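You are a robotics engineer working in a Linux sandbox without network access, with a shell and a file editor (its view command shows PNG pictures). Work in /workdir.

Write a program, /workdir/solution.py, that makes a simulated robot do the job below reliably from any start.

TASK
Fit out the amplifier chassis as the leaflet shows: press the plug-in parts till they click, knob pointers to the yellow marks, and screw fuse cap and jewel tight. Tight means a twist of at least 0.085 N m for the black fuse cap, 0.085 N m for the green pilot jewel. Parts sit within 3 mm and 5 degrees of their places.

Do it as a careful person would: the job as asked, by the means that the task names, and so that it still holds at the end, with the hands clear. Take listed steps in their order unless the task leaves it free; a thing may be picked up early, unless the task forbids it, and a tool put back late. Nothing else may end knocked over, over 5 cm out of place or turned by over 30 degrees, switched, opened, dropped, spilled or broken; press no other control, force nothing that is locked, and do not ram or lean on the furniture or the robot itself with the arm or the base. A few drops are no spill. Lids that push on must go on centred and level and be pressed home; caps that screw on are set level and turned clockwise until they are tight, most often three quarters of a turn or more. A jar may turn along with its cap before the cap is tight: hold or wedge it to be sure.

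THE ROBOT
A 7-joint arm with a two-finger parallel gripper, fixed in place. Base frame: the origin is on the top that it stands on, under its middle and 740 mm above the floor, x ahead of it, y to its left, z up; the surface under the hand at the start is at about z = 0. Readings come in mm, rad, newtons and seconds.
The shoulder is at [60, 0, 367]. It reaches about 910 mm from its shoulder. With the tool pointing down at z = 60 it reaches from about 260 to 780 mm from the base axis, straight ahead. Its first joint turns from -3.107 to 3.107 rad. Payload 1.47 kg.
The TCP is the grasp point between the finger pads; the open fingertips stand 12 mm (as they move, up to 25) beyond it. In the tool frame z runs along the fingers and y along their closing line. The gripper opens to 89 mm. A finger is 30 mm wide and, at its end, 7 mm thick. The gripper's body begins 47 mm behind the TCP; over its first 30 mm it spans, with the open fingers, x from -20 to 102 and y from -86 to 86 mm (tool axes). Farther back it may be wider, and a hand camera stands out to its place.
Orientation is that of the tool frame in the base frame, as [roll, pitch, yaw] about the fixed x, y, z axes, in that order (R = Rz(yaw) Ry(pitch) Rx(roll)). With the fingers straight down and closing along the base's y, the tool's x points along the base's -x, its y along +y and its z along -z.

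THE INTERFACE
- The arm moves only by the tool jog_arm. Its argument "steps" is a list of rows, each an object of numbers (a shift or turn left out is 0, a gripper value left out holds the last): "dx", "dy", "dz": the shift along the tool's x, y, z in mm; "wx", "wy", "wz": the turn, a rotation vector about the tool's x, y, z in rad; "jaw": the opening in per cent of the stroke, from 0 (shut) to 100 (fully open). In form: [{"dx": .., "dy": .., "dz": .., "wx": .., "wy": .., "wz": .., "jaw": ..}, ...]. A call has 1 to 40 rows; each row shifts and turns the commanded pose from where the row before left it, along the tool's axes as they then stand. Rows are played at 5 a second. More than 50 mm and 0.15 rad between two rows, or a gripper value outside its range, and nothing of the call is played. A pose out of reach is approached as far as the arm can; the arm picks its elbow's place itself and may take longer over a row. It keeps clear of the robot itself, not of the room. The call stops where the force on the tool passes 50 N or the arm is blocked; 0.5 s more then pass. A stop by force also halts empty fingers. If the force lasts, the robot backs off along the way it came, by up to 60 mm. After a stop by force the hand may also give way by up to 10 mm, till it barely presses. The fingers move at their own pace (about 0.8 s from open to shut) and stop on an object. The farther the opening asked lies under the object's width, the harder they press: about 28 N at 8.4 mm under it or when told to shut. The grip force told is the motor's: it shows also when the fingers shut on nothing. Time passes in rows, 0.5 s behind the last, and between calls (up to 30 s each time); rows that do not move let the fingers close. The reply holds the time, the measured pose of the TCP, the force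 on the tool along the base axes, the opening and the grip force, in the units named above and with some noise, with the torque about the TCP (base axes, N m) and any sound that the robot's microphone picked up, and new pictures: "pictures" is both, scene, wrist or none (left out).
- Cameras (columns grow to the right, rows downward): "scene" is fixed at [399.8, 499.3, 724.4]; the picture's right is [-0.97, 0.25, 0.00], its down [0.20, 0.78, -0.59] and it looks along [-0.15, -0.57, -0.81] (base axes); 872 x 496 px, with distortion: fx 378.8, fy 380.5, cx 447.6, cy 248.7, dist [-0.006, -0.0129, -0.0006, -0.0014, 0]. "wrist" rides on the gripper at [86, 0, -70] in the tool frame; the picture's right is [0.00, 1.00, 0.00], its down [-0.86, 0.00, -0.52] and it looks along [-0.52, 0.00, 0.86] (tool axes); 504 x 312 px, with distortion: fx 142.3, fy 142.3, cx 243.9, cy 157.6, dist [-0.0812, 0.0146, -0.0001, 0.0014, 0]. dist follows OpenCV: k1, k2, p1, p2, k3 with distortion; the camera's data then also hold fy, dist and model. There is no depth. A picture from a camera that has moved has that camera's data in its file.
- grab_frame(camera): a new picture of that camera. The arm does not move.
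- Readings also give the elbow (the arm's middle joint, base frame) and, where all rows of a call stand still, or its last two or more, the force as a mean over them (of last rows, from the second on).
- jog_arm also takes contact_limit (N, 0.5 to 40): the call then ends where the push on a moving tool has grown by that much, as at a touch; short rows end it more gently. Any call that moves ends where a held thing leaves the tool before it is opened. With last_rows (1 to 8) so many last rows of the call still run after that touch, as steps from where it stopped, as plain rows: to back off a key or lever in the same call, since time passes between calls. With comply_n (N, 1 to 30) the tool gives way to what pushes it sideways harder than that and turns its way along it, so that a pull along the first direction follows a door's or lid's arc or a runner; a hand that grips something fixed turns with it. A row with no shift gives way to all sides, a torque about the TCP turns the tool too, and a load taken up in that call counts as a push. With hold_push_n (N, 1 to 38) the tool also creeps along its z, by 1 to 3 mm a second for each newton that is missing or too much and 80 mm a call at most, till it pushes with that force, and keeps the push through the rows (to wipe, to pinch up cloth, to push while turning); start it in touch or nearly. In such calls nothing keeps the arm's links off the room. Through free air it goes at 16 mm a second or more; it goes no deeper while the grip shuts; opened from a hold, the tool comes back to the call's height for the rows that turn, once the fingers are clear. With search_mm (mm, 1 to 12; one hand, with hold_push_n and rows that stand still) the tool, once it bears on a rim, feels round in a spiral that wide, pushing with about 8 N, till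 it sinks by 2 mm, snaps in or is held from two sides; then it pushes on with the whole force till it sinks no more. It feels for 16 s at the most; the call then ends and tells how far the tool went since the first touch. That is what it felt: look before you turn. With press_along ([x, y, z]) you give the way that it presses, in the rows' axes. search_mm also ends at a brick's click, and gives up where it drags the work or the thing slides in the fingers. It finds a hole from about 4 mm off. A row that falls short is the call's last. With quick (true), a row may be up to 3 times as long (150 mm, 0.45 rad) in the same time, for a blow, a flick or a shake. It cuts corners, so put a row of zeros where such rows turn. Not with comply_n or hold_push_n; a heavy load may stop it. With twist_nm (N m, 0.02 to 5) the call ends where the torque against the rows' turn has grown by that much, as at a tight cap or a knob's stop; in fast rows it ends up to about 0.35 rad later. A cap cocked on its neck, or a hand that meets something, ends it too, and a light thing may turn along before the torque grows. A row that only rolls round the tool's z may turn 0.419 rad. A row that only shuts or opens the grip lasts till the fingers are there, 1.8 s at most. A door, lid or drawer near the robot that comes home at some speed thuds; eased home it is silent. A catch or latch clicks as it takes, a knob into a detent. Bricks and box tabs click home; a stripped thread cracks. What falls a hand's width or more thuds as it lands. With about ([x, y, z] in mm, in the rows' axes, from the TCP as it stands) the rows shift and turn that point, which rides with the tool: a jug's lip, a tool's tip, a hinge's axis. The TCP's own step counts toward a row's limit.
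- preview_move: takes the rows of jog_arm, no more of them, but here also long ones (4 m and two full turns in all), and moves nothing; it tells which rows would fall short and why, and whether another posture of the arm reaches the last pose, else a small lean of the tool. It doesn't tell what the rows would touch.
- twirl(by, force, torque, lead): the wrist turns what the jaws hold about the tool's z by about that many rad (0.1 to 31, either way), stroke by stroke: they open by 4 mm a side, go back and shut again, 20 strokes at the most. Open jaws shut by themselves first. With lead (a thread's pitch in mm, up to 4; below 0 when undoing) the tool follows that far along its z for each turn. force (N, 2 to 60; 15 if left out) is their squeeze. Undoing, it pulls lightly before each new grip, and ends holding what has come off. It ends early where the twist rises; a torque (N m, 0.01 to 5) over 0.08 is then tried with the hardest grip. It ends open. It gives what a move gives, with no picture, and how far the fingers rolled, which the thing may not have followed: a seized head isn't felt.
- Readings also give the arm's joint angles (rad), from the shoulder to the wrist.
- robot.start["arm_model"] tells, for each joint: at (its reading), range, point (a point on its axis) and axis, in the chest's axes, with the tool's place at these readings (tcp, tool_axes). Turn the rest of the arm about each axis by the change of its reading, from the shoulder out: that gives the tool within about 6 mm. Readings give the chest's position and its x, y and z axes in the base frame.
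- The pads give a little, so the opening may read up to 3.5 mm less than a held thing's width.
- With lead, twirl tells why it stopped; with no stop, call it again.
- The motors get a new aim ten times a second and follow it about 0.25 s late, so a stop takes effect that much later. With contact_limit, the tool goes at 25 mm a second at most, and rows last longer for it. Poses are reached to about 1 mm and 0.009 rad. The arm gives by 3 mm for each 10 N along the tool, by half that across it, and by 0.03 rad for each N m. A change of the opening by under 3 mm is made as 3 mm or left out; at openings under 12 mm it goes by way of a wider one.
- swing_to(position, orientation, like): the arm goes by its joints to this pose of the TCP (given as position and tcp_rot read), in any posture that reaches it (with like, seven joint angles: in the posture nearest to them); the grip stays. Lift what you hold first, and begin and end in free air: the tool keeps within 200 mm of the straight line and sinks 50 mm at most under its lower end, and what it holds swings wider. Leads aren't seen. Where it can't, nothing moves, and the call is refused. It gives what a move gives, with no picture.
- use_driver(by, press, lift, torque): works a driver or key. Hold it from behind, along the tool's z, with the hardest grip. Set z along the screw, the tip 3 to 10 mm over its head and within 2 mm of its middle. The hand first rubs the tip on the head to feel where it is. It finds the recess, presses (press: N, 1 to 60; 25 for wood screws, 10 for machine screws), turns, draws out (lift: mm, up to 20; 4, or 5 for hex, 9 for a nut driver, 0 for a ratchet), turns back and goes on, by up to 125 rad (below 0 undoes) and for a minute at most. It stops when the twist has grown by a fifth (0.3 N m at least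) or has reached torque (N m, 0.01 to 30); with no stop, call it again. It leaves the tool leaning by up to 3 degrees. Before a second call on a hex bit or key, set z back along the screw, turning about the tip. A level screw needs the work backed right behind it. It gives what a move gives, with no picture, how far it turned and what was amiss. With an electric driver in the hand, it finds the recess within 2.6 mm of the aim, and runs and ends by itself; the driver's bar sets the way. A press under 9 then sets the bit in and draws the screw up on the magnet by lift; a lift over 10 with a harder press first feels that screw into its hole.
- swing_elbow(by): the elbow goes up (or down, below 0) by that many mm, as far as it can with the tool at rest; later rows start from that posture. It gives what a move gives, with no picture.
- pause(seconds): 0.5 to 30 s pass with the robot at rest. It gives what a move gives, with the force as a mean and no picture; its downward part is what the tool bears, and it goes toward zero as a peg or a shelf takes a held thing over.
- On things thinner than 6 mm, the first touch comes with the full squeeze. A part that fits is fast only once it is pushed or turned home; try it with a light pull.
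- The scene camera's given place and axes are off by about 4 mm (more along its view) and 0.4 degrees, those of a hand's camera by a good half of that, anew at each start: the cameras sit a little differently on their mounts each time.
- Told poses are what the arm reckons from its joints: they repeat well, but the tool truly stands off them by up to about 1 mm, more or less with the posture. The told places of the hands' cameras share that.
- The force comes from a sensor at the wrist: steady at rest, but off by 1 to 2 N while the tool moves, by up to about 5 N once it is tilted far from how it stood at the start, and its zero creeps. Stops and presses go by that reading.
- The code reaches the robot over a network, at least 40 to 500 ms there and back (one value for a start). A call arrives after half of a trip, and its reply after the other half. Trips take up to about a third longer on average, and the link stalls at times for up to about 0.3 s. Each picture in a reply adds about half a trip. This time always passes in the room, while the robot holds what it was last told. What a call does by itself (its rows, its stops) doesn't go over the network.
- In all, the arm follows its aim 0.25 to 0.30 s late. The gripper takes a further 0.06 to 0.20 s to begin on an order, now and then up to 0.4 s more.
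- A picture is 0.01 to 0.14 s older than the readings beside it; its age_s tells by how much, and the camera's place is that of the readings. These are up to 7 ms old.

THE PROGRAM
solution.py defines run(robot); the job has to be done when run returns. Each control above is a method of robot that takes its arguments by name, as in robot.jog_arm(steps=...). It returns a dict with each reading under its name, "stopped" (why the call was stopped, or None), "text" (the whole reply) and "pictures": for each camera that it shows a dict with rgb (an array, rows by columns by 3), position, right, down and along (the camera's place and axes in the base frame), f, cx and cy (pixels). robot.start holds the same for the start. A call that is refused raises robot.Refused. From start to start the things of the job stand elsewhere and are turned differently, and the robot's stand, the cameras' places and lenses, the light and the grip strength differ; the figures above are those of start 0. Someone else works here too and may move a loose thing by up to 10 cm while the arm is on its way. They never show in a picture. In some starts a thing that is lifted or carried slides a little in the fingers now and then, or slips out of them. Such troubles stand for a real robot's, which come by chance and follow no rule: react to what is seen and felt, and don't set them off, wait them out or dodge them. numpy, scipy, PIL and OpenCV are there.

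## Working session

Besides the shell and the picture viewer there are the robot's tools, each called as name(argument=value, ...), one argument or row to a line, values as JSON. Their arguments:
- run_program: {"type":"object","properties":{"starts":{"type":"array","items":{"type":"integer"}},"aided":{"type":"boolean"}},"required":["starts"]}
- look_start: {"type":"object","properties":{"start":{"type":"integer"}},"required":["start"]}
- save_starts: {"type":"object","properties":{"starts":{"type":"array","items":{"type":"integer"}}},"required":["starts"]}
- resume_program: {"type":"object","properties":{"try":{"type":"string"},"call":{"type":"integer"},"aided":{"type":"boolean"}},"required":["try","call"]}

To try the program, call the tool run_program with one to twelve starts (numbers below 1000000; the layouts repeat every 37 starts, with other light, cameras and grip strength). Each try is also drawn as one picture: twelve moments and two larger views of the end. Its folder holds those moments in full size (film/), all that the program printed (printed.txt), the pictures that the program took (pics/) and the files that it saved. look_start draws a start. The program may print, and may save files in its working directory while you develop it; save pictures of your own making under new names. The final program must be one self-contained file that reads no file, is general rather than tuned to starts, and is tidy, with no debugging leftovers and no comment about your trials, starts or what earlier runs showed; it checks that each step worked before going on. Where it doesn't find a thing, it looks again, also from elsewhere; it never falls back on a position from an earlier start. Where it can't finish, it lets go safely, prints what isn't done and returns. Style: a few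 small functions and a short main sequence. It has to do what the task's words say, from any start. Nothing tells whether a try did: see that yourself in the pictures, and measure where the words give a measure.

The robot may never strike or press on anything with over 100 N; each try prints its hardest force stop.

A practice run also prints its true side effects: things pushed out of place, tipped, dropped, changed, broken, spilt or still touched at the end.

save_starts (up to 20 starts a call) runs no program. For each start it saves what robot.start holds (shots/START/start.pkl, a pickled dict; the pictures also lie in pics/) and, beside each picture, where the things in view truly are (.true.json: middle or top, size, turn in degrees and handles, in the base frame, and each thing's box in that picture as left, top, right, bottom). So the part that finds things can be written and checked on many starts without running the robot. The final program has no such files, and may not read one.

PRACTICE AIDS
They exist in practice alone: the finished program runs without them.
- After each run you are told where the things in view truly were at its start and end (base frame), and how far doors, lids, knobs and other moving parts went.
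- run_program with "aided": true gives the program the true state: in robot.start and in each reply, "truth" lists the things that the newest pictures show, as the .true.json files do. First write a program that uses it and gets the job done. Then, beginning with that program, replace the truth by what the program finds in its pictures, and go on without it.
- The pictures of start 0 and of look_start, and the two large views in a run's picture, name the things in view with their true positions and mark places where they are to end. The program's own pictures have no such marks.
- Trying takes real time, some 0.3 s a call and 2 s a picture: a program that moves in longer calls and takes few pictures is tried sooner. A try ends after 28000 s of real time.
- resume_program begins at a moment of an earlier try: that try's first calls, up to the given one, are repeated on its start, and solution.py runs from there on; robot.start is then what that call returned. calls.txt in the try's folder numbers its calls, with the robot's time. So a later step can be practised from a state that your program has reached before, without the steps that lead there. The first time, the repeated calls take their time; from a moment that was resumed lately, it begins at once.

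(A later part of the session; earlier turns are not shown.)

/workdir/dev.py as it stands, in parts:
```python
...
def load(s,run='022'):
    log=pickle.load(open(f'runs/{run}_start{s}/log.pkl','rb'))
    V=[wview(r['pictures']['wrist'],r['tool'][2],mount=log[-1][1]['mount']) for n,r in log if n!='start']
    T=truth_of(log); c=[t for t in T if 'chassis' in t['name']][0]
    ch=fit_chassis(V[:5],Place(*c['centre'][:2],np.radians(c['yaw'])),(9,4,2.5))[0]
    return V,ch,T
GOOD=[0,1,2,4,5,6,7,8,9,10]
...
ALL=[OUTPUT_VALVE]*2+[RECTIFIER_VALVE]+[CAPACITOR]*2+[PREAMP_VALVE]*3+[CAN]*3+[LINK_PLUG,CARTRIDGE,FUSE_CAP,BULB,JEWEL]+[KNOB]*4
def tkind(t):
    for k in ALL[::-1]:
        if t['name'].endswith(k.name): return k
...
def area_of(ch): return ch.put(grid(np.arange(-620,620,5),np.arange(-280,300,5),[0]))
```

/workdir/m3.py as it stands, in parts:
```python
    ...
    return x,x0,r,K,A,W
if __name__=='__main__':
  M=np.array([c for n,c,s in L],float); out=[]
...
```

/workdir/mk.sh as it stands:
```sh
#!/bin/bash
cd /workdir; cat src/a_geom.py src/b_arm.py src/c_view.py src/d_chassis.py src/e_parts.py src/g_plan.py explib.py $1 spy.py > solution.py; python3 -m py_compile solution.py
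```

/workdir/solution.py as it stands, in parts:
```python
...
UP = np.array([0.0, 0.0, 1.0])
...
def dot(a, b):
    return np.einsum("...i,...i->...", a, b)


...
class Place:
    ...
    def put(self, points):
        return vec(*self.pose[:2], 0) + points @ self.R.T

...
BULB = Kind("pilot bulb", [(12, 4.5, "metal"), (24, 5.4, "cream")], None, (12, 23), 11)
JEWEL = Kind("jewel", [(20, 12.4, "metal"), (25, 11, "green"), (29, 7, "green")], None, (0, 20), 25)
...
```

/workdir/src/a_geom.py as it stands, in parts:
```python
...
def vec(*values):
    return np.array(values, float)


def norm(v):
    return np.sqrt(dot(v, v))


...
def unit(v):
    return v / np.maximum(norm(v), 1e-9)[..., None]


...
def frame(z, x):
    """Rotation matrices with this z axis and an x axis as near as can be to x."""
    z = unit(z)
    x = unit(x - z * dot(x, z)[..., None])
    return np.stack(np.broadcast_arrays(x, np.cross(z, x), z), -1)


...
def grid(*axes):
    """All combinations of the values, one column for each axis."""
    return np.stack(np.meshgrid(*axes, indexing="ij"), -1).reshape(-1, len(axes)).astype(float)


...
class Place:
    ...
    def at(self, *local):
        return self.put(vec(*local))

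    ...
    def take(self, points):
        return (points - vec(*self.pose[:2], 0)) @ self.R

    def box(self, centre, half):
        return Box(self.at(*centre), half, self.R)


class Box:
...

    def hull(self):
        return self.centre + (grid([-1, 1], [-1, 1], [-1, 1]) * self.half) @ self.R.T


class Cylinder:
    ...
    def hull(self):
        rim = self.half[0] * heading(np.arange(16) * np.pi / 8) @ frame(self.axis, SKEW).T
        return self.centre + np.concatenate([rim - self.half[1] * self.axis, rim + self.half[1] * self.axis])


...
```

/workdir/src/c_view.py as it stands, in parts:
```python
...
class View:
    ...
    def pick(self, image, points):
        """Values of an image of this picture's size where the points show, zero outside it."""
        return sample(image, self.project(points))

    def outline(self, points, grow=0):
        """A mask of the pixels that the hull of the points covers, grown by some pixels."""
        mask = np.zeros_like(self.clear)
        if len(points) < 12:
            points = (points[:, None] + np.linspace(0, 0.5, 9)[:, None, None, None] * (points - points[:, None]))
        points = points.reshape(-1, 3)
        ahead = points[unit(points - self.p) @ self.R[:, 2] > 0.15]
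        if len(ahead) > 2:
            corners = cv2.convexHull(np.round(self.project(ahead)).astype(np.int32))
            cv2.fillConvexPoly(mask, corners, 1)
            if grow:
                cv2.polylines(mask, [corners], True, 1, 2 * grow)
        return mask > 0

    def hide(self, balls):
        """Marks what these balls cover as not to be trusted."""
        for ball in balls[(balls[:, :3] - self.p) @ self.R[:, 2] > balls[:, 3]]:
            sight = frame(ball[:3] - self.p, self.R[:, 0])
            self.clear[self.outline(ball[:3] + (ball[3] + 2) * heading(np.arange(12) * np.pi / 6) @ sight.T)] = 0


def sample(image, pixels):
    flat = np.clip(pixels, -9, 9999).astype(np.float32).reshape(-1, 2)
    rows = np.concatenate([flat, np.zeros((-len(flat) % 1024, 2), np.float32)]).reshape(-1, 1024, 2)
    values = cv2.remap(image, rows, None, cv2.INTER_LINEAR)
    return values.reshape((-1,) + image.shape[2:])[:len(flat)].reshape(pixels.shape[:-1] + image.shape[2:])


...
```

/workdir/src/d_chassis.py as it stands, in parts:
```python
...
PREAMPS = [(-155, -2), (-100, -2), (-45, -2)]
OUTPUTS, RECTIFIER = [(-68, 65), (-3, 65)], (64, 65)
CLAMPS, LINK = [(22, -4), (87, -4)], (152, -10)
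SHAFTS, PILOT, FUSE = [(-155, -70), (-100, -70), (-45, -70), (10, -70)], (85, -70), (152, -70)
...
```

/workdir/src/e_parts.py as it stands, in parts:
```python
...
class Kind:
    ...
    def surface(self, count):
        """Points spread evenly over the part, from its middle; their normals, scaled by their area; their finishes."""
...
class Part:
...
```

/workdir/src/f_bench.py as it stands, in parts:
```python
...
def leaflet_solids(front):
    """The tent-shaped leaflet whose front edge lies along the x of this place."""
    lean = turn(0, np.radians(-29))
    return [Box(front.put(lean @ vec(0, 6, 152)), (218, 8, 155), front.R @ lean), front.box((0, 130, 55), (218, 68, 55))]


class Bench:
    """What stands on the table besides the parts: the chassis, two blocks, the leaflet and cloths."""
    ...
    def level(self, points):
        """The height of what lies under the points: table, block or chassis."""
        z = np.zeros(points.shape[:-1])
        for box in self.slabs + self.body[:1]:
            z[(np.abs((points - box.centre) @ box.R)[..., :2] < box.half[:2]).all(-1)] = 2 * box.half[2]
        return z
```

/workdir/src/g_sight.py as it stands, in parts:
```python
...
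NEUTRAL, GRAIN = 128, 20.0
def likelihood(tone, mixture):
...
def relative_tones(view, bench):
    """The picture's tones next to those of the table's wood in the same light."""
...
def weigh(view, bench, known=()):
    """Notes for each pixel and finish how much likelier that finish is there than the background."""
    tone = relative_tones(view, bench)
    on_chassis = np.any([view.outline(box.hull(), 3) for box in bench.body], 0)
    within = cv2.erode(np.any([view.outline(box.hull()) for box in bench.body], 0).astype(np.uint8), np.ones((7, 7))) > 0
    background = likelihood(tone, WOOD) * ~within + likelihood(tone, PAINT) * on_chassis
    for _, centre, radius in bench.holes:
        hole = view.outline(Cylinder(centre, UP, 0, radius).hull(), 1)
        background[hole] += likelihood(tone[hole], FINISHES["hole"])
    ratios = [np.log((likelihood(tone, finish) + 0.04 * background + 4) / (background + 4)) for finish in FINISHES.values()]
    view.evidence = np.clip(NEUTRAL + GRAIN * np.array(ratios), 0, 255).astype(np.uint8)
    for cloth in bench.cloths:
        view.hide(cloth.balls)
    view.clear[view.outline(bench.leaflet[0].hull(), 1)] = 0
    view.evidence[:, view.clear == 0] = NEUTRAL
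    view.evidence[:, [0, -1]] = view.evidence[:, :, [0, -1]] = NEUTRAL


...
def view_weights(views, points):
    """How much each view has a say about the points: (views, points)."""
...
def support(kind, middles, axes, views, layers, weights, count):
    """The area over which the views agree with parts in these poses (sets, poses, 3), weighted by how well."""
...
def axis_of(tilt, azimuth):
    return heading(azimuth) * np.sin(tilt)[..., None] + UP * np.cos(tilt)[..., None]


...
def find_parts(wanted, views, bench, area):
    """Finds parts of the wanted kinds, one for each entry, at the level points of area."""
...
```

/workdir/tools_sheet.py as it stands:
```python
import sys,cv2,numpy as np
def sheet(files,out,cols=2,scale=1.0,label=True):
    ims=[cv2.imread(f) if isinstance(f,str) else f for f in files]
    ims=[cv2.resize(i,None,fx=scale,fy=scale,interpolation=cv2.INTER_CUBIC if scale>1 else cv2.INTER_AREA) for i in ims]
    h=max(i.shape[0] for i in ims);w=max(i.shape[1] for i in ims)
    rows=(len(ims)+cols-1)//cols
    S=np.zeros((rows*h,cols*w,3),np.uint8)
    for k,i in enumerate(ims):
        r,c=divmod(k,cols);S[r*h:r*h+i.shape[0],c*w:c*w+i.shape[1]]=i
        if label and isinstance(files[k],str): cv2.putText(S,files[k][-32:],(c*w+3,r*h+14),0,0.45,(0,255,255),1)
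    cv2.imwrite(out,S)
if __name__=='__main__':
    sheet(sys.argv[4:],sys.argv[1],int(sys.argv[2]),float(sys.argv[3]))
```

View /workdir/v/a.png

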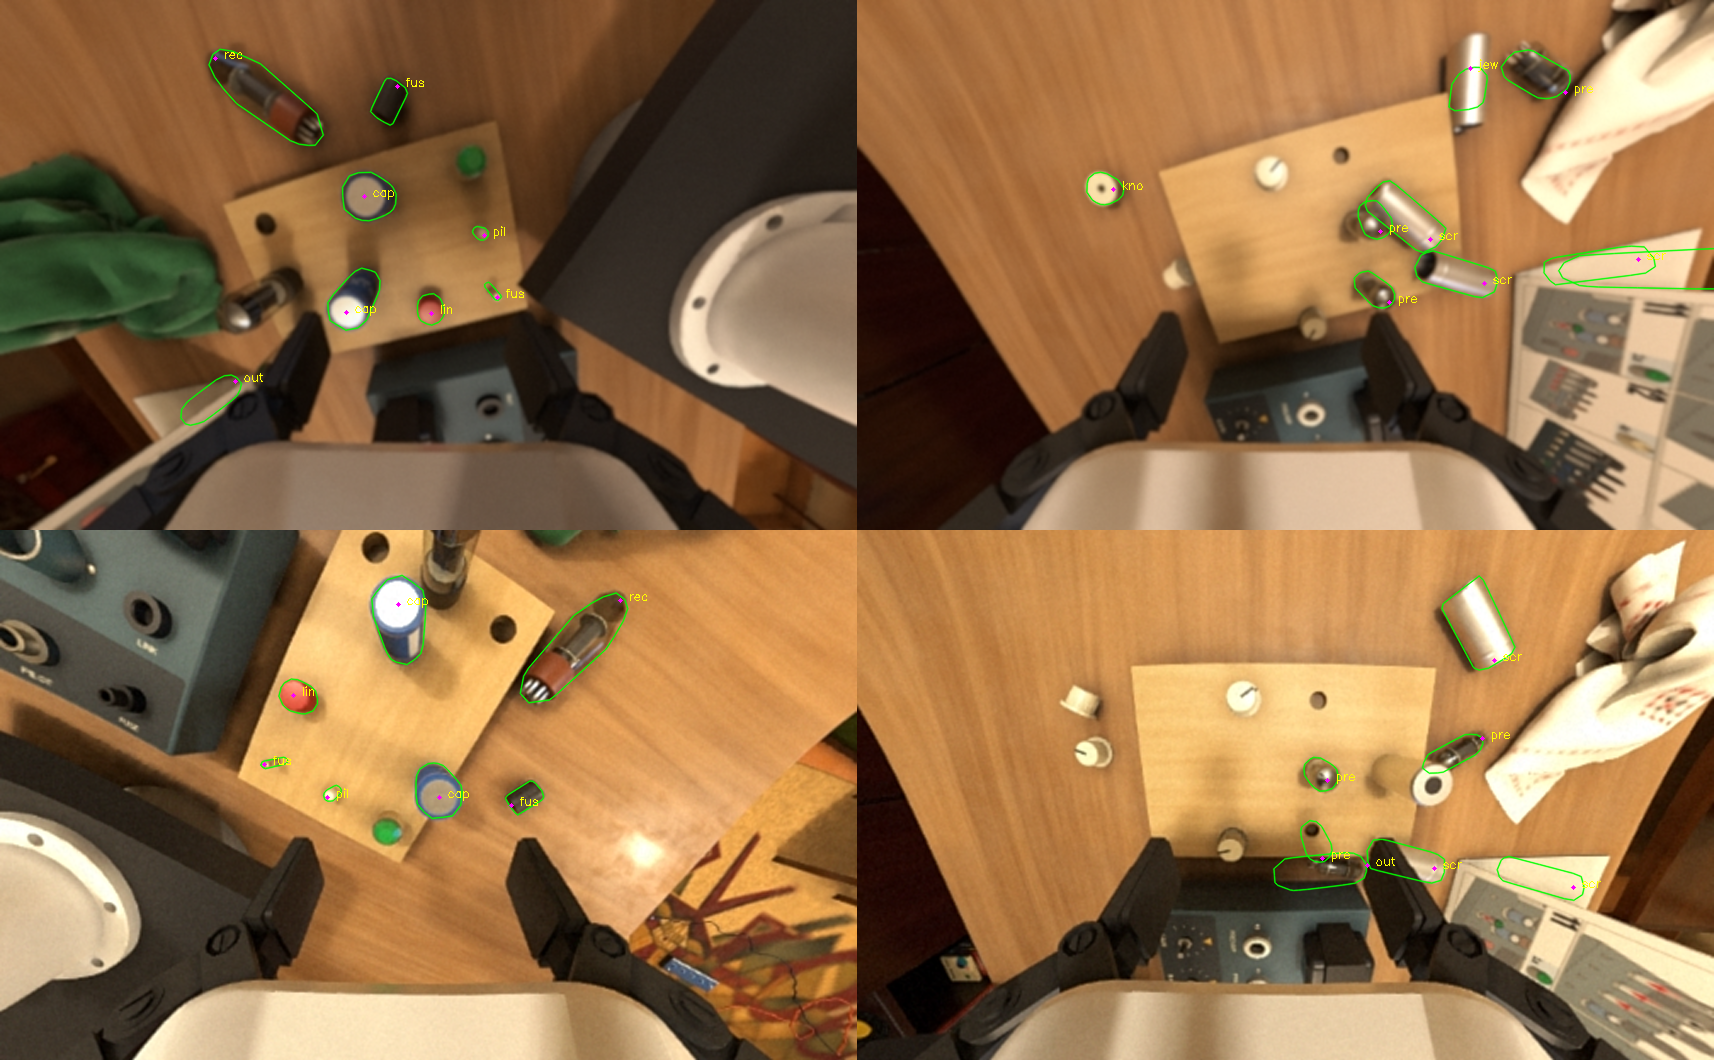

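```bash
cd /workdir; python3 - <<'E'
s=open('src/f_bench.py').read()
s=s.replace("front.box((0, 130, 55), (218, 68, 55))]","front.box((0, 150, 55), (218, 88, 55))]")
open('src/f_bench.py','w').write(s)
s=open('src/g_sight.py').read()
s=s.replace("    view.clear[view.outline(bench.leaflet[0].hull(), 1)] = 0\n","    view.clear[view.outline(np.concatenate([box.hull(9) for box in bench.leaflet]), 1)] = 0\n")
open('src/g_sight.py','w').write(s)
s=open('src/a_geom.py').read()
s=s.replace('''    def hull(self):
        return self.centre + (grid([-1, 1], [-1, 1], [-1, 1]) * self.half) @ self.R.T''','''    def hull(self):
        return self.centre + (grid(*[np.linspace(-1, 1, 9)] * 3) * self.half) @ self.R.T''')
open('src/a_geom.py','w').write(s)
s=open('src/g_sight.py').read().replace("hull(9)","hull()"); open('src/g_sight.py','w').write(s)
s=open('src/c_view.py').read()
s=s.replace('''        if len(points) < 12:
            points = (points[:, None] + np.linspace(0, 0.5, 9)[:, None, None, None] * (points - points[:, None]))
        points = points.reshape(-1, 3)
''','')
open('src/c_view.py','w').write(s)
E
cat > label.py <<'E'
from dev import *
for s in map(int,sys.argv[2:]):
    V,ch,T=load(s,sys.argv[1]); b=Bench(V,ch)
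    for v in V: weigh(v,b)
    L=[v.evidence for v in V]; P=[]
    for t in T:
        k=tkind(t)
        if k is None: continue
        c=vec(*t['centre']); tilt=np.radians(t['tilt']); w=view_weights(V,c[None])
        az=np.arange(0,2*np.pi,.05); sc=support(k,np.tile(c,(1,len(az),1)),axis_of(np.full(len(az),tilt),az)[None],V,L,w,400)[0]
        P.append(Part(k,c,axis_of(np.array(tilt),az[sc.argmax()]))); P[-1].true=True
    rest=list(ALL)
    for p in P: rest.remove(p.kind)
    for v in V:
        for p in P: v.evidence[:,v.outline(p.hull(),2)]=NEUTRAL
    for k,pos in ((JEWEL,b.blocks[1].at(57,-93,18+14.5)),):
        if k in rest: rest.remove(k); P.append(Part(k,pos)); P[-1].true=False
    for p in find_parts(rest,V,b,area_of(ch)): p.true=False; P.append(p); print(s,p.kind.name,round(p.score),b.blocks[1].take(p.middle).round(),round(np.degrees(np.arccos(p.axis[2]))),end='; ')
    print(len(P))
    pickle.dump([(p.kind.name,p.middle,p.axis,p.true) for p in P],open(f'runs/{sys.argv[1]}_start{s}/labels.pkl','wb'))
E
cat >> dev.py <<'E'
def labels(s,run='022'):
    out=[]
    for n,m,a,t in pickle.load(open(f'runs/{run}_start{s}/labels.pkl','rb')):
        out.append(Part([k for k in ALL if k.name==n][0],m,a)); out[-1].true=t
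    return out
E
python3 label.py 022 0 1 2 4 5 > /tmp/l1 & python3 label.py 022 6 7 8 9 10; wait; cat /tmp/l1
```

```text
6 knob 2351 [-595. -163.   10.] 0; 6 fuse cap 1137 [ 13. -17.  28.] 90; 6 link plug 688 [-57. -33.  24.] 7; 6 pilot bulb 167 [ -0. -93.  23.] 4; 20
7 knob 1423 [-609. -156.   13.] 99; 7 fuse cap 1275 [121. -20.   9.] 85; 7 link plug 695 [-57. -34.  24.] 2; 7 pilot bulb 466 [-370.   54.   63.] 84; 20
8 fuse cap 1537 [109.  23.  10.] 90; 8 knob 1296 [-583. -163.   13.] 99; 8 link plug 737 [-57. -33.  23.] 2; 8 pilot bulb 384 [-396.   13.   57.] 90; 20
9 fuse cap 1208 [ 20. -16.  28.] 90; 9 link plug 724 [-57. -33.  24.] 0; 9 pilot bulb 358 [-380.   55.   63.] 85; 20
10 knob 1551 [-760.  -73.   13.] 99; 10 fuse cap 1531 [118.  62.  10.] 90; 10 link plug 750 [-57. -33.  23.] 4; 10 pilot bulb 173 [ -1. -93.  21.] 2; 20
0 fuse cap 1532 [123. -44.   8.] 92; 0 link plug 695 [-57. -33.  24.] 0; 0 pilot bulb 398 [-380.   25.   63.] 82; 20
1 fuse cap 1289 [83. 43. 27.] 86; 1 link plug 654 [-56. -32.  23.] 2; 1 pilot bulb 412 [-381.   47.   63.] 80; 20
2 fuse cap 1367 [86. 89. 22.] 87; 2 pilot bulb 438 [-309.   33.   63.] 88; 20
4 fuse cap 1018 [105.  64.  14.] 180; 4 link plug 705 [-57. -33.  24.] 0; 4 pilot bulb 471 [-369.   55.   63.] 80; 20
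5 knob 1607 [-636. -175.   10.] 0; 5 fuse cap 1415 [155. -11.   8.] 84; 5 link plug 783 [-57. -33.  24.] 2; 5 pilot bulb 229 [ -0. -92.  23.] 2; 20
```

```bash
cd /workdir; python3 - <<'E'
s=open('label.py').read()
s=s.replace("(JEWEL,b.blocks[1].at(57,-93,18+14.5)),","(JEWEL,b.blocks[1].at(57,-93,18+14.5)),(BULB,b.blocks[1].at(0,-93,18))")
open('label.py','w').write(s)
E
python3 label.py 022 0 1 2 4 5 > /tmp/l1 & python3 label.py 022 6 7 8 9 10 >/tmp/l2; wait
cat > t2.py <<'E'
from dev import *
import collections
A=collections.defaultdict(lambda:[0,1e-9])
for s in GOOD:
    V,ch,T=load(s); b=Bench(V,ch); P=labels(s)
    for p in P:
        for v in V:
            d=unit(v.p-p.middle); c=abs(d@p.axis)
            if norm(v.p-p.middle)>300: continue
            pose='up' if p.axis[2]>.9 else 'lie'
            if pose=='lie' and c>.35: continue
            if pose=='up' and not .55<c<.85: continue
            side=unit(np.cross(p.axis,d)); res=max(p.kind.length,40)/150
            G=p.middle+np.arange(110,-110,-1)[:,None,None]*res*p.axis+np.arange(-55,55)[None,:,None]*res*side
            w=v.pick(v.clear,G)[...,None].astype(float); a=A[p.kind.name,pose]; a[0]=a[0]+w*v.pick(v.rgb,G); a[1]=a[1]+w
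ims=[]
for (n,pose),(S,W) in sorted(A.items()):
    k=[k for k in ALL if k.name==n][0]; res=max(k.length,40)/150
    im=cv2.resize((S/W).astype(np.uint8)[...,::-1],None,fx=1.8,fy=1.8,interpolation=cv2.INTER_CUBIC)
    pts=np.c_[55+k.corners[:,1]/res,110-(k.corners[:,0]-k.length/2)/res]*1.8+.4
    cv2.polylines(im,[np.int32(pts*16)],False,(0,255,0),1,cv2.LINE_AA,4); cv2.putText(im,n[:9]+pose,(2,12),0,.45,(0,255,255)); ims.append(im)
tile(ims,'v/a.png',9,1)
E
python3 t2.py
```

```text
(no output)
```

View /workdir/v/a.png

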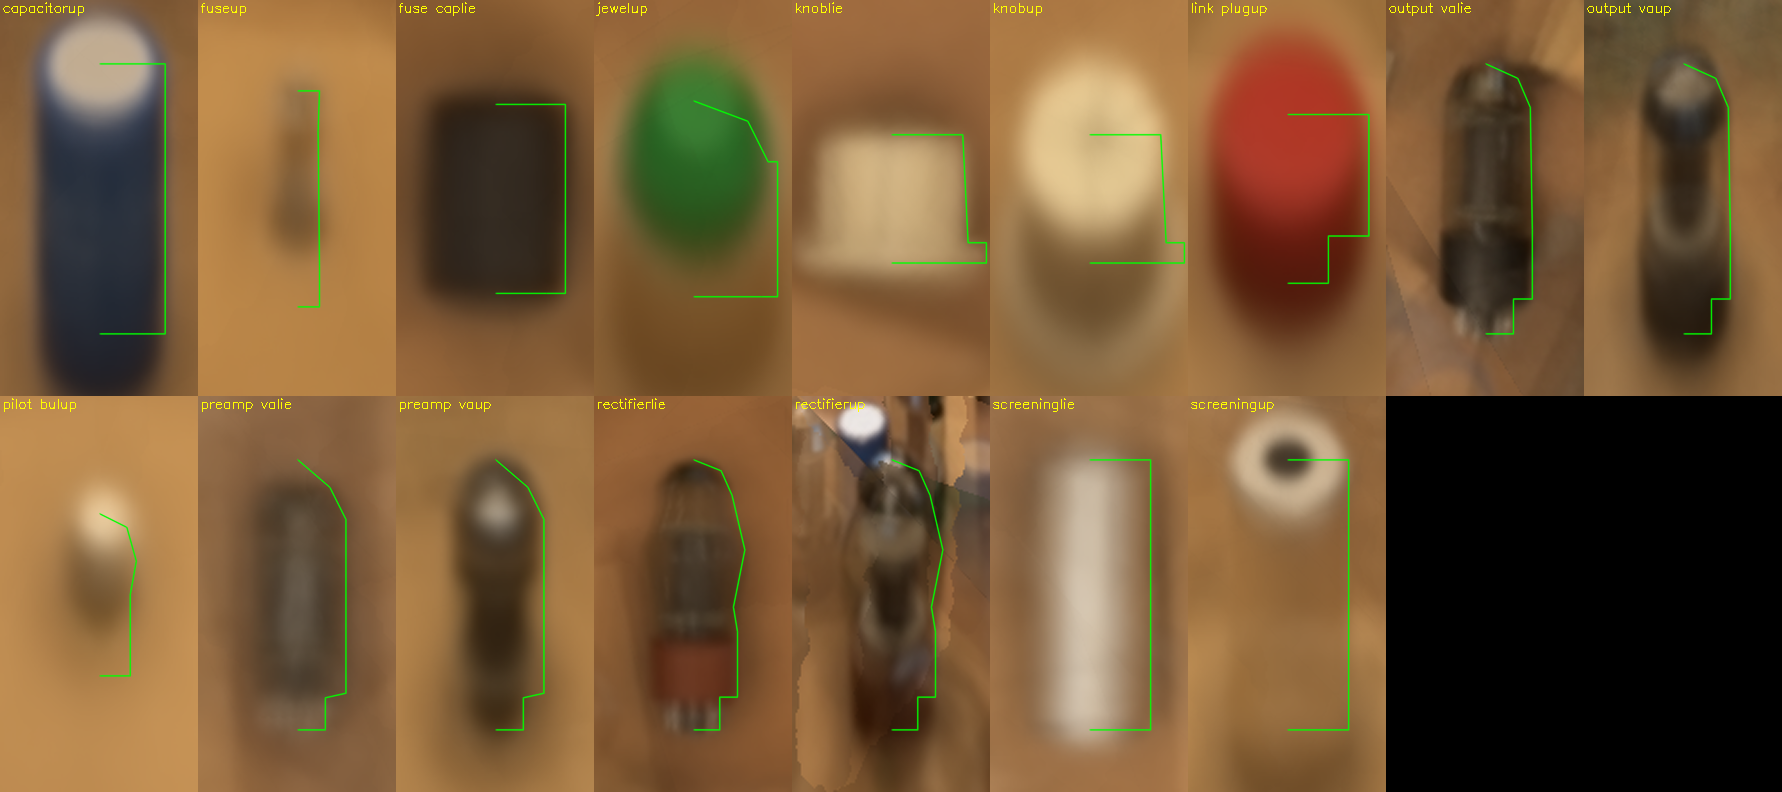

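```bash
cd /workdir; cat > learn.py <<'E'
from dev import *
import collections
def gather(sets):
    D=collections.defaultdict(list); rng=np.random.default_rng(0); names=list(FINISHES)
    for run,s in sets:
        V,ch,T=load(s,run); b=Bench(V,ch); P=labels(s,run)
        for v in V:
            tone=relative_tones(v,b)
            for c in b.cloths: v.hide(c.balls)
            v.clear[v.outline(np.concatenate([x.hull() for x in b.leaflet]),1)]=0
            M=[v.outline(p.hull(),1) for p in P]; body=np.any([v.outline(x.hull(),3) for x in b.body],0)
            for i,p in enumerate(P):
                if norm(v.p-p.middle)>270: continue
                free=((v.clear>0)&~body&~np.any([m for j,m in enumerate(M) if j!=i],0)).astype(np.uint8)
                loc,nor,fin=p.kind.surface(900); R=frame(p.axis,SKEW); X=p.middle+loc@R.T; N=unit(nor@R.T); d=unit(v.p-X); f=dot(N,d)
                ok=(rng.random(len(f))<f)&(v.pick(free,X)>0)&(X[:,2]>b.level(p.middle[None])[0]*(p.axis[2]>.9))
                up=2*f*N[:,2]-d[:,2]; t=v.pick(tone,X)
                for k in set(fin):
                    m=ok&(fin==k)
                    if names[k]=='metal': m&=up>-.2
                    D[names[k]].append(t[m]); D[names[k],p.kind.name,'up' if p.axis[2]>.9 else 'lie'].append(t[m])
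            free=((v.clear>0)&~np.any(M,0)).astype(np.uint8)
            X=ch.put(rng.uniform((-520,-220,0),(520,230,0),(6000,3))); X=X[norm(X-v.p)<300]
            near=np.min([norm(X-p.middle) for p in P],0)<60; X=X[near|(rng.random(len(X))<.25)]
            D['WOOD'].append(v.pick(tone,X)[v.pick(free*~body,X)>0])
            X=ch.put(rng.uniform((-190,-100,0),(190,100,52),(1500,3))); X=X[norm(X-v.p)<300]
            for c in PREAMPS+OUTPUTS+[RECTIFIER,PILOT]+CLAMPS: free[v.outline(Cylinder(ch.at(*c,52),UP,14,19).hull(),1)]=0
            if len(X): D['PAINT'].append(v.pick(tone,X)[v.pick(free,X)>0])
    return {k:np.concatenate(x) for k,x in D.items()}
def em(X,K,bg=None,init=None):
    rng=np.random.default_rng(1); X=X[rng.permutation(len(X))[:30000]].astype(float); best=None
    for trial in range(4):
        mu=X[rng.integers(len(X),size=K)]; sd=np.tile(X.std(0),(K,1)); w=np.ones(K+1)/(K+1)
        B=likelihood(X,bg)+.3 if bg else np.full(len(X),.3)
        for it in range(60):
            d2=(((X[:,None]-mu)/sd)**2).sum(-1); L=np.c_[1/sd.prod(1)/(1+d2/8)**5,B]*w; r=L/L.sum(1,keepdims=True); u=r[:,:K]*10/(8+d2)
            mu=(u.T@X)/u.sum(0)[:,None]; sd=np.sqrt((u[...,None]*(X[:,None]-mu)**2).sum(0)/r[:,:K].sum(0)[:,None]); sd=np.maximum(sd,(.04,.018,.07)); w=r.mean(0)
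        ll=np.log(L.sum(1)).mean()
        if best is None or ll>best[0]: best=ll,[tuple(float(round(a,2 if j not in(5,) else 3)) for j,a in enumerate(np.r_[w[k],mu[k],sd[k]])) for k in np.argsort(-w[:K])],w[K]
    return best
if __name__=='__main__':
    D=gather([('022',s) for s in GOOD]); pickle.dump(D,open('/tmp/D.pkl','wb'))
    for k in ('WOOD','PAINT'):
        for K in ((4,5) if k=='WOOD' else (2,3)): r=em(D[k],K); print(k,round(r[0],2),r[1],round(r[2],3))
        if k=='WOOD': W=r[1]
    for k in FINISHES:
        for K in (1,2): r=em(D[k],K,W); print(k,len(D[k]),round(r[0],2),r[1],round(r[2],2))
    for k in sorted(k for k in D if isinstance(k,tuple)):
        X=D[k]
        if len(X)>50: print(k,len(X),np.median(X,0),1.48*np.median(np.abs(X-np.median(X,0)),0))
E
python3 learn.py
```

```text
Traceback (most recent call last):
  File "/workdir/learn.py", line 42, in <module>
    D=gather([('022',s) for s in GOOD]); pickle.dump(D,open('/tmp/D.pkl','wb'))
  File "/workdir/learn.py", line 25, in gather
    D['WOOD'].append(v.pick(tone,X)[v.pick(free*~body,X)>0])
                     ~~~~~~^^^^^^^^
  File "<string>", line 32, in pick
  File "<string>", line 55, in sample
cv2.error: OpenCV(4.12.0) /io/opencv/modules/imgproc/src/imgwarp.cpp:1703: error: (-215:Assertion failed) !_map1.empty() in function 'remap'
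```

```bash
cd /workdir; sed -i 's/np.zeros((-len(flat) % 1024, 2), np.float32)/np.zeros((1024 - len(flat) % 1024, 2), np.float32)/' src/c_view.py; python3 learn.py
```

```text
WOOD 6.54 [(0.43, 0.02, 0.0, 0.03, 0.05, 0.018, 0.08), (0.36, 0.07, -0.08, 0.34, 0.04, 0.018, 0.07), (0.12, -0.06, -0.02, -0.46, 0.08, 0.038, 0.25), (0.09, -0.03, -0.07, 0.05, 0.04, 0.018, 0.13)] 0.0
WOOD 6.6 [(0.36, 0.07, -0.08, 0.34, 0.04, 0.018, 0.07), (0.32, 0.0, -0.0, 0.04, 0.04, 0.018, 0.07), (0.13, 0.09, 0.02, -0.04, 0.06, 0.018, 0.15), (0.1, -0.08, -0.03, -0.48, 0.06, 0.036, 0.26), (0.09, -0.03, -0.07, 0.05, 0.04, 0.018, 0.13)] 0.001
PAINT 5.45 [(0.51, 0.44, -0.03, -0.61, 0.08, 0.032, 0.32), (0.49, 0.6, -0.1, -0.21, 0.04, 0.02, 0.18)] 0.0
PAINT 5.58 [(0.51, 0.6, -0.1, -0.22, 0.04, 0.02, 0.19), (0.25, 0.48, -0.03, -0.44, 0.04, 0.02, 0.21), (0.24, 0.36, -0.03, -0.87, 0.09, 0.042, 0.32)] 0.0
glass 27791 4.91 [(1.0, 0.14, -0.04, -0.39, 0.11, 0.033, 0.27)] 0.0
glass 27791 5.11 [(0.53, 0.06, -0.06, -0.41, 0.07, 0.026, 0.29), (0.46, 0.25, -0.02, -0.35, 0.1, 0.024, 0.24)] 0.0
getter 12308 4.4 [(0.98, 0.19, -0.04, -0.31, 0.14, 0.032, 0.3)] 0.02
getter 12308 4.68 [(0.62, 0.1, -0.05, -0.42, 0.1, 0.036, 0.24), (0.36, 0.35, -0.02, -0.06, 0.09, 0.018, 0.3)] 0.02
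pins 1902 4.57 [(0.97, 0.22, 0.01, -0.24, 0.11, 0.031, 0.27)] 0.03
pins 1902 4.84 [(0.75, 0.25, 0.01, -0.17, 0.09, 0.02, 0.22), (0.25, 0.04, 0.02, -0.68, 0.11, 0.085, 0.29)] 0.0
black 12209 4.4 [(1.0, 0.22, -0.01, -0.75, 0.16, 0.04, 0.26)] 0.0
black 12209 4.85 [(0.51, 0.04, -0.04, -0.85, 0.11, 0.047, 0.31), (0.49, 0.35, 0.01, -0.66, 0.06, 0.021, 0.18)] 0.0
hole 1851 3.59 [(0.99, 0.29, -0.01, -0.54, 0.16, 0.034, 0.58)] 0.01
hole 1851 3.94 [(0.52, 0.39, -0.01, -0.25, 0.07, 0.018, 0.46), (0.48, 0.12, -0.02, -0.95, 0.17, 0.056, 0.52)] 0.0
metal 19641 4.84 [(0.88, 0.39, -0.01, 0.41, 0.11, 0.019, 0.23)] 0.12
metal 19641 5.15 [(0.87, 0.39, -0.01, 0.41, 0.11, 0.019, 0.23), (0.11, 0.13, -0.23, 0.01, 0.08, 0.198, 0.16)] 0.02
cream 47325 5.47 [(0.99, 0.23, -0.07, 0.29, 0.1, 0.019, 0.28)] 0.01
cream 47325 5.97 [(0.62, 0.16, -0.06, 0.08, 0.07, 0.019, 0.23), (0.38, 0.33, -0.08, 0.58, 0.05, 0.018, 0.08)] 0.01
brown 2445 4.11 [(1.0, -0.09, 0.16, -0.52, 0.15, 0.064, 0.21)] 0.0
brown 2445 4.31 [(0.69, -0.03, 0.18, -0.43, 0.13, 0.054, 0.15), (0.31, -0.25, 0.1, -0.78, 0.11, 0.063, 0.19)] 0.01
red 10717 2.68 [(0.97, -0.27, 0.47, -0.5, 0.17, 0.192, 0.29)] 0.03
red 10717 3.16 [(0.64, -0.36, 0.56, -0.65, 0.11, 0.163, 0.2), (0.36, -0.05, 0.27, -0.12, 0.11, 0.152, 0.18)] 0.0
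blue 12640 3.66 [(1.0, 0.71, 0.05, -0.51, 0.24, 0.05, 0.32)] 0.0
blue 12640 3.98 [(0.68, 0.57, 0.07, -0.42, 0.19, 0.042, 0.35), (0.32, 0.98, 0.0, -0.68, 0.08, 0.037, 0.18)] 0.0
green 5981 2.95 [(1.0, 0.32, -0.94, 0.09, 0.13, 0.298, 0.19)] 0.0
green 5981 3.2 [(0.68, 0.25, -0.79, 0.02, 0.11, 0.257, 0.2), (0.32, 0.43, -1.25, 0.19, 0.08, 0.145, 0.11)] 0.0
('black', 'fuse cap', 'lie') 9066 [ 0.29  0.   -0.72] [0.17 0.03 0.26]
('black', 'output valve', 'lie') 566 [ 0.31  0.   -0.81] [0.11 0.04 0.35]
('black', 'output valve', 'up') 2577 [-0.01 -0.07 -0.95] [0.11 0.04 0.36]
('blue', 'capacitor', 'up') 12640 [ 0.73  0.04 -0.55] [0.32 0.06 0.39]
('brown', 'rectifier valve', 'lie') 2319 [-0.09  0.17 -0.51] [0.18 0.06 0.22]
('brown', 'rectifier valve', 'up') 126 [-0.23 -0.02 -0.81] [0.17 0.05 0.29]
('cream', 'fuse', 'up') 1585 [ 0.05 -0.06 -0.04] [0.08 0.02 0.19]
('cream', 'knob', 'lie') 3792 [ 0.26 -0.06  0.39] [0.08 0.02 0.28]
('cream', 'knob', 'up') 36911 [ 0.23 -0.07  0.3 ] [0.13 0.02 0.41]
('cream', 'pilot bulb', 'up') 5037 [ 0.22 -0.05  0.34] [0.13 0.01 0.36]
('getter', 'output valve', 'lie') 198 [ 0.14 -0.04 -0.52] [0.18 0.04 0.36]
('getter', 'output valve', 'up') 3540 [ 0.24 -0.03 -0.38] [0.16 0.03 0.4 ]
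('getter', 'preamp valve', 'lie') 1253 [ 0.14 -0.01 -0.45] [0.13 0.04 0.32]
('getter', 'preamp valve', 'up') 6620 [ 0.17 -0.05 -0.26] [0.18 0.03 0.3 ]
('getter', 'rectifier valve', 'lie') 561 [ 0.01 -0.03 -0.44] [0.13 0.05 0.26]
('getter', 'rectifier valve', 'up') 136 [ 0.29 -0.04 -0.27] [0.13 0.03 0.43]
('glass', 'output valve', 'lie') 1089 [ 0.16 -0.02 -0.47] [0.17 0.03 0.33]
('glass', 'output valve', 'up') 4961 [ 0.13 -0.05 -0.27] [0.13 0.03 0.42]
('glass', 'preamp valve', 'lie') 7537 [ 0.23 -0.01 -0.44] [0.14 0.02 0.29]
('glass', 'preamp valve', 'up') 9507 [ 0.07 -0.07 -0.34] [0.07 0.02 0.32]
('glass', 'rectifier valve', 'lie') 4410 [ 0.1  -0.02 -0.39] [0.18 0.03 0.25]
('glass', 'rectifier valve', 'up') 287 [ 0.1  -0.04 -0.21] [0.17 0.03 0.38]
('green', 'jewel', 'up') 5981 [ 0.32 -0.96  0.1 ] [0.16 0.38 0.23]
('hole', 'fuse cap', 'lie') 522 [ 0.23  0.01 -1.27] [0.25 0.06 0.52]
('hole', 'knob', 'lie') 87 [ 0.19 -0.09 -0.08] [0.09 0.04 0.2 ]
('hole', 'screening can', 'lie') 657 [ 0.27 -0.01 -0.51] [0.22 0.03 0.52]
('hole', 'screening can', 'up') 585 [ 0.38 -0.01 -0.22] [0.07 0.02 0.51]
('metal', 'capacitor', 'up') 4003 [ 0.41 -0.01  0.45] [0.13 0.03 0.25]
('metal', 'fuse', 'up') 1413 [ 0.21 -0.03  0.34] [0.15 0.02 0.23]
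('metal', 'jewel', 'up') 1641 [ 0.14 -0.28  0.07] [0.1  0.19 0.22]
('metal', 'screening can', 'lie') 10091 [ 0.38 -0.02  0.35] [0.15 0.02 0.36]
('metal', 'screening can', 'up') 2493 [ 0.41 -0.01  0.52] [0.12 0.02 0.26]
('pins', 'output valve', 'lie') 182 [ 0.31  0.01 -0.19] [0.11 0.03 0.46]
('pins', 'preamp valve', 'lie') 908 [ 0.22  0.   -0.2 ] [0.09 0.02 0.21]
('pins', 'preamp valve', 'up') 55 [ 0.02 -0.07 -0.34] [0.1  0.03 0.15]
('pins', 'rectifier valve', 'lie') 689 [ 0.2   0.02 -0.3 ] [0.19 0.04 0.4 ]
('red', 'link plug', 'up') 10717 [-0.27  0.46 -0.5 ] [0.22 0.27 0.34]
```

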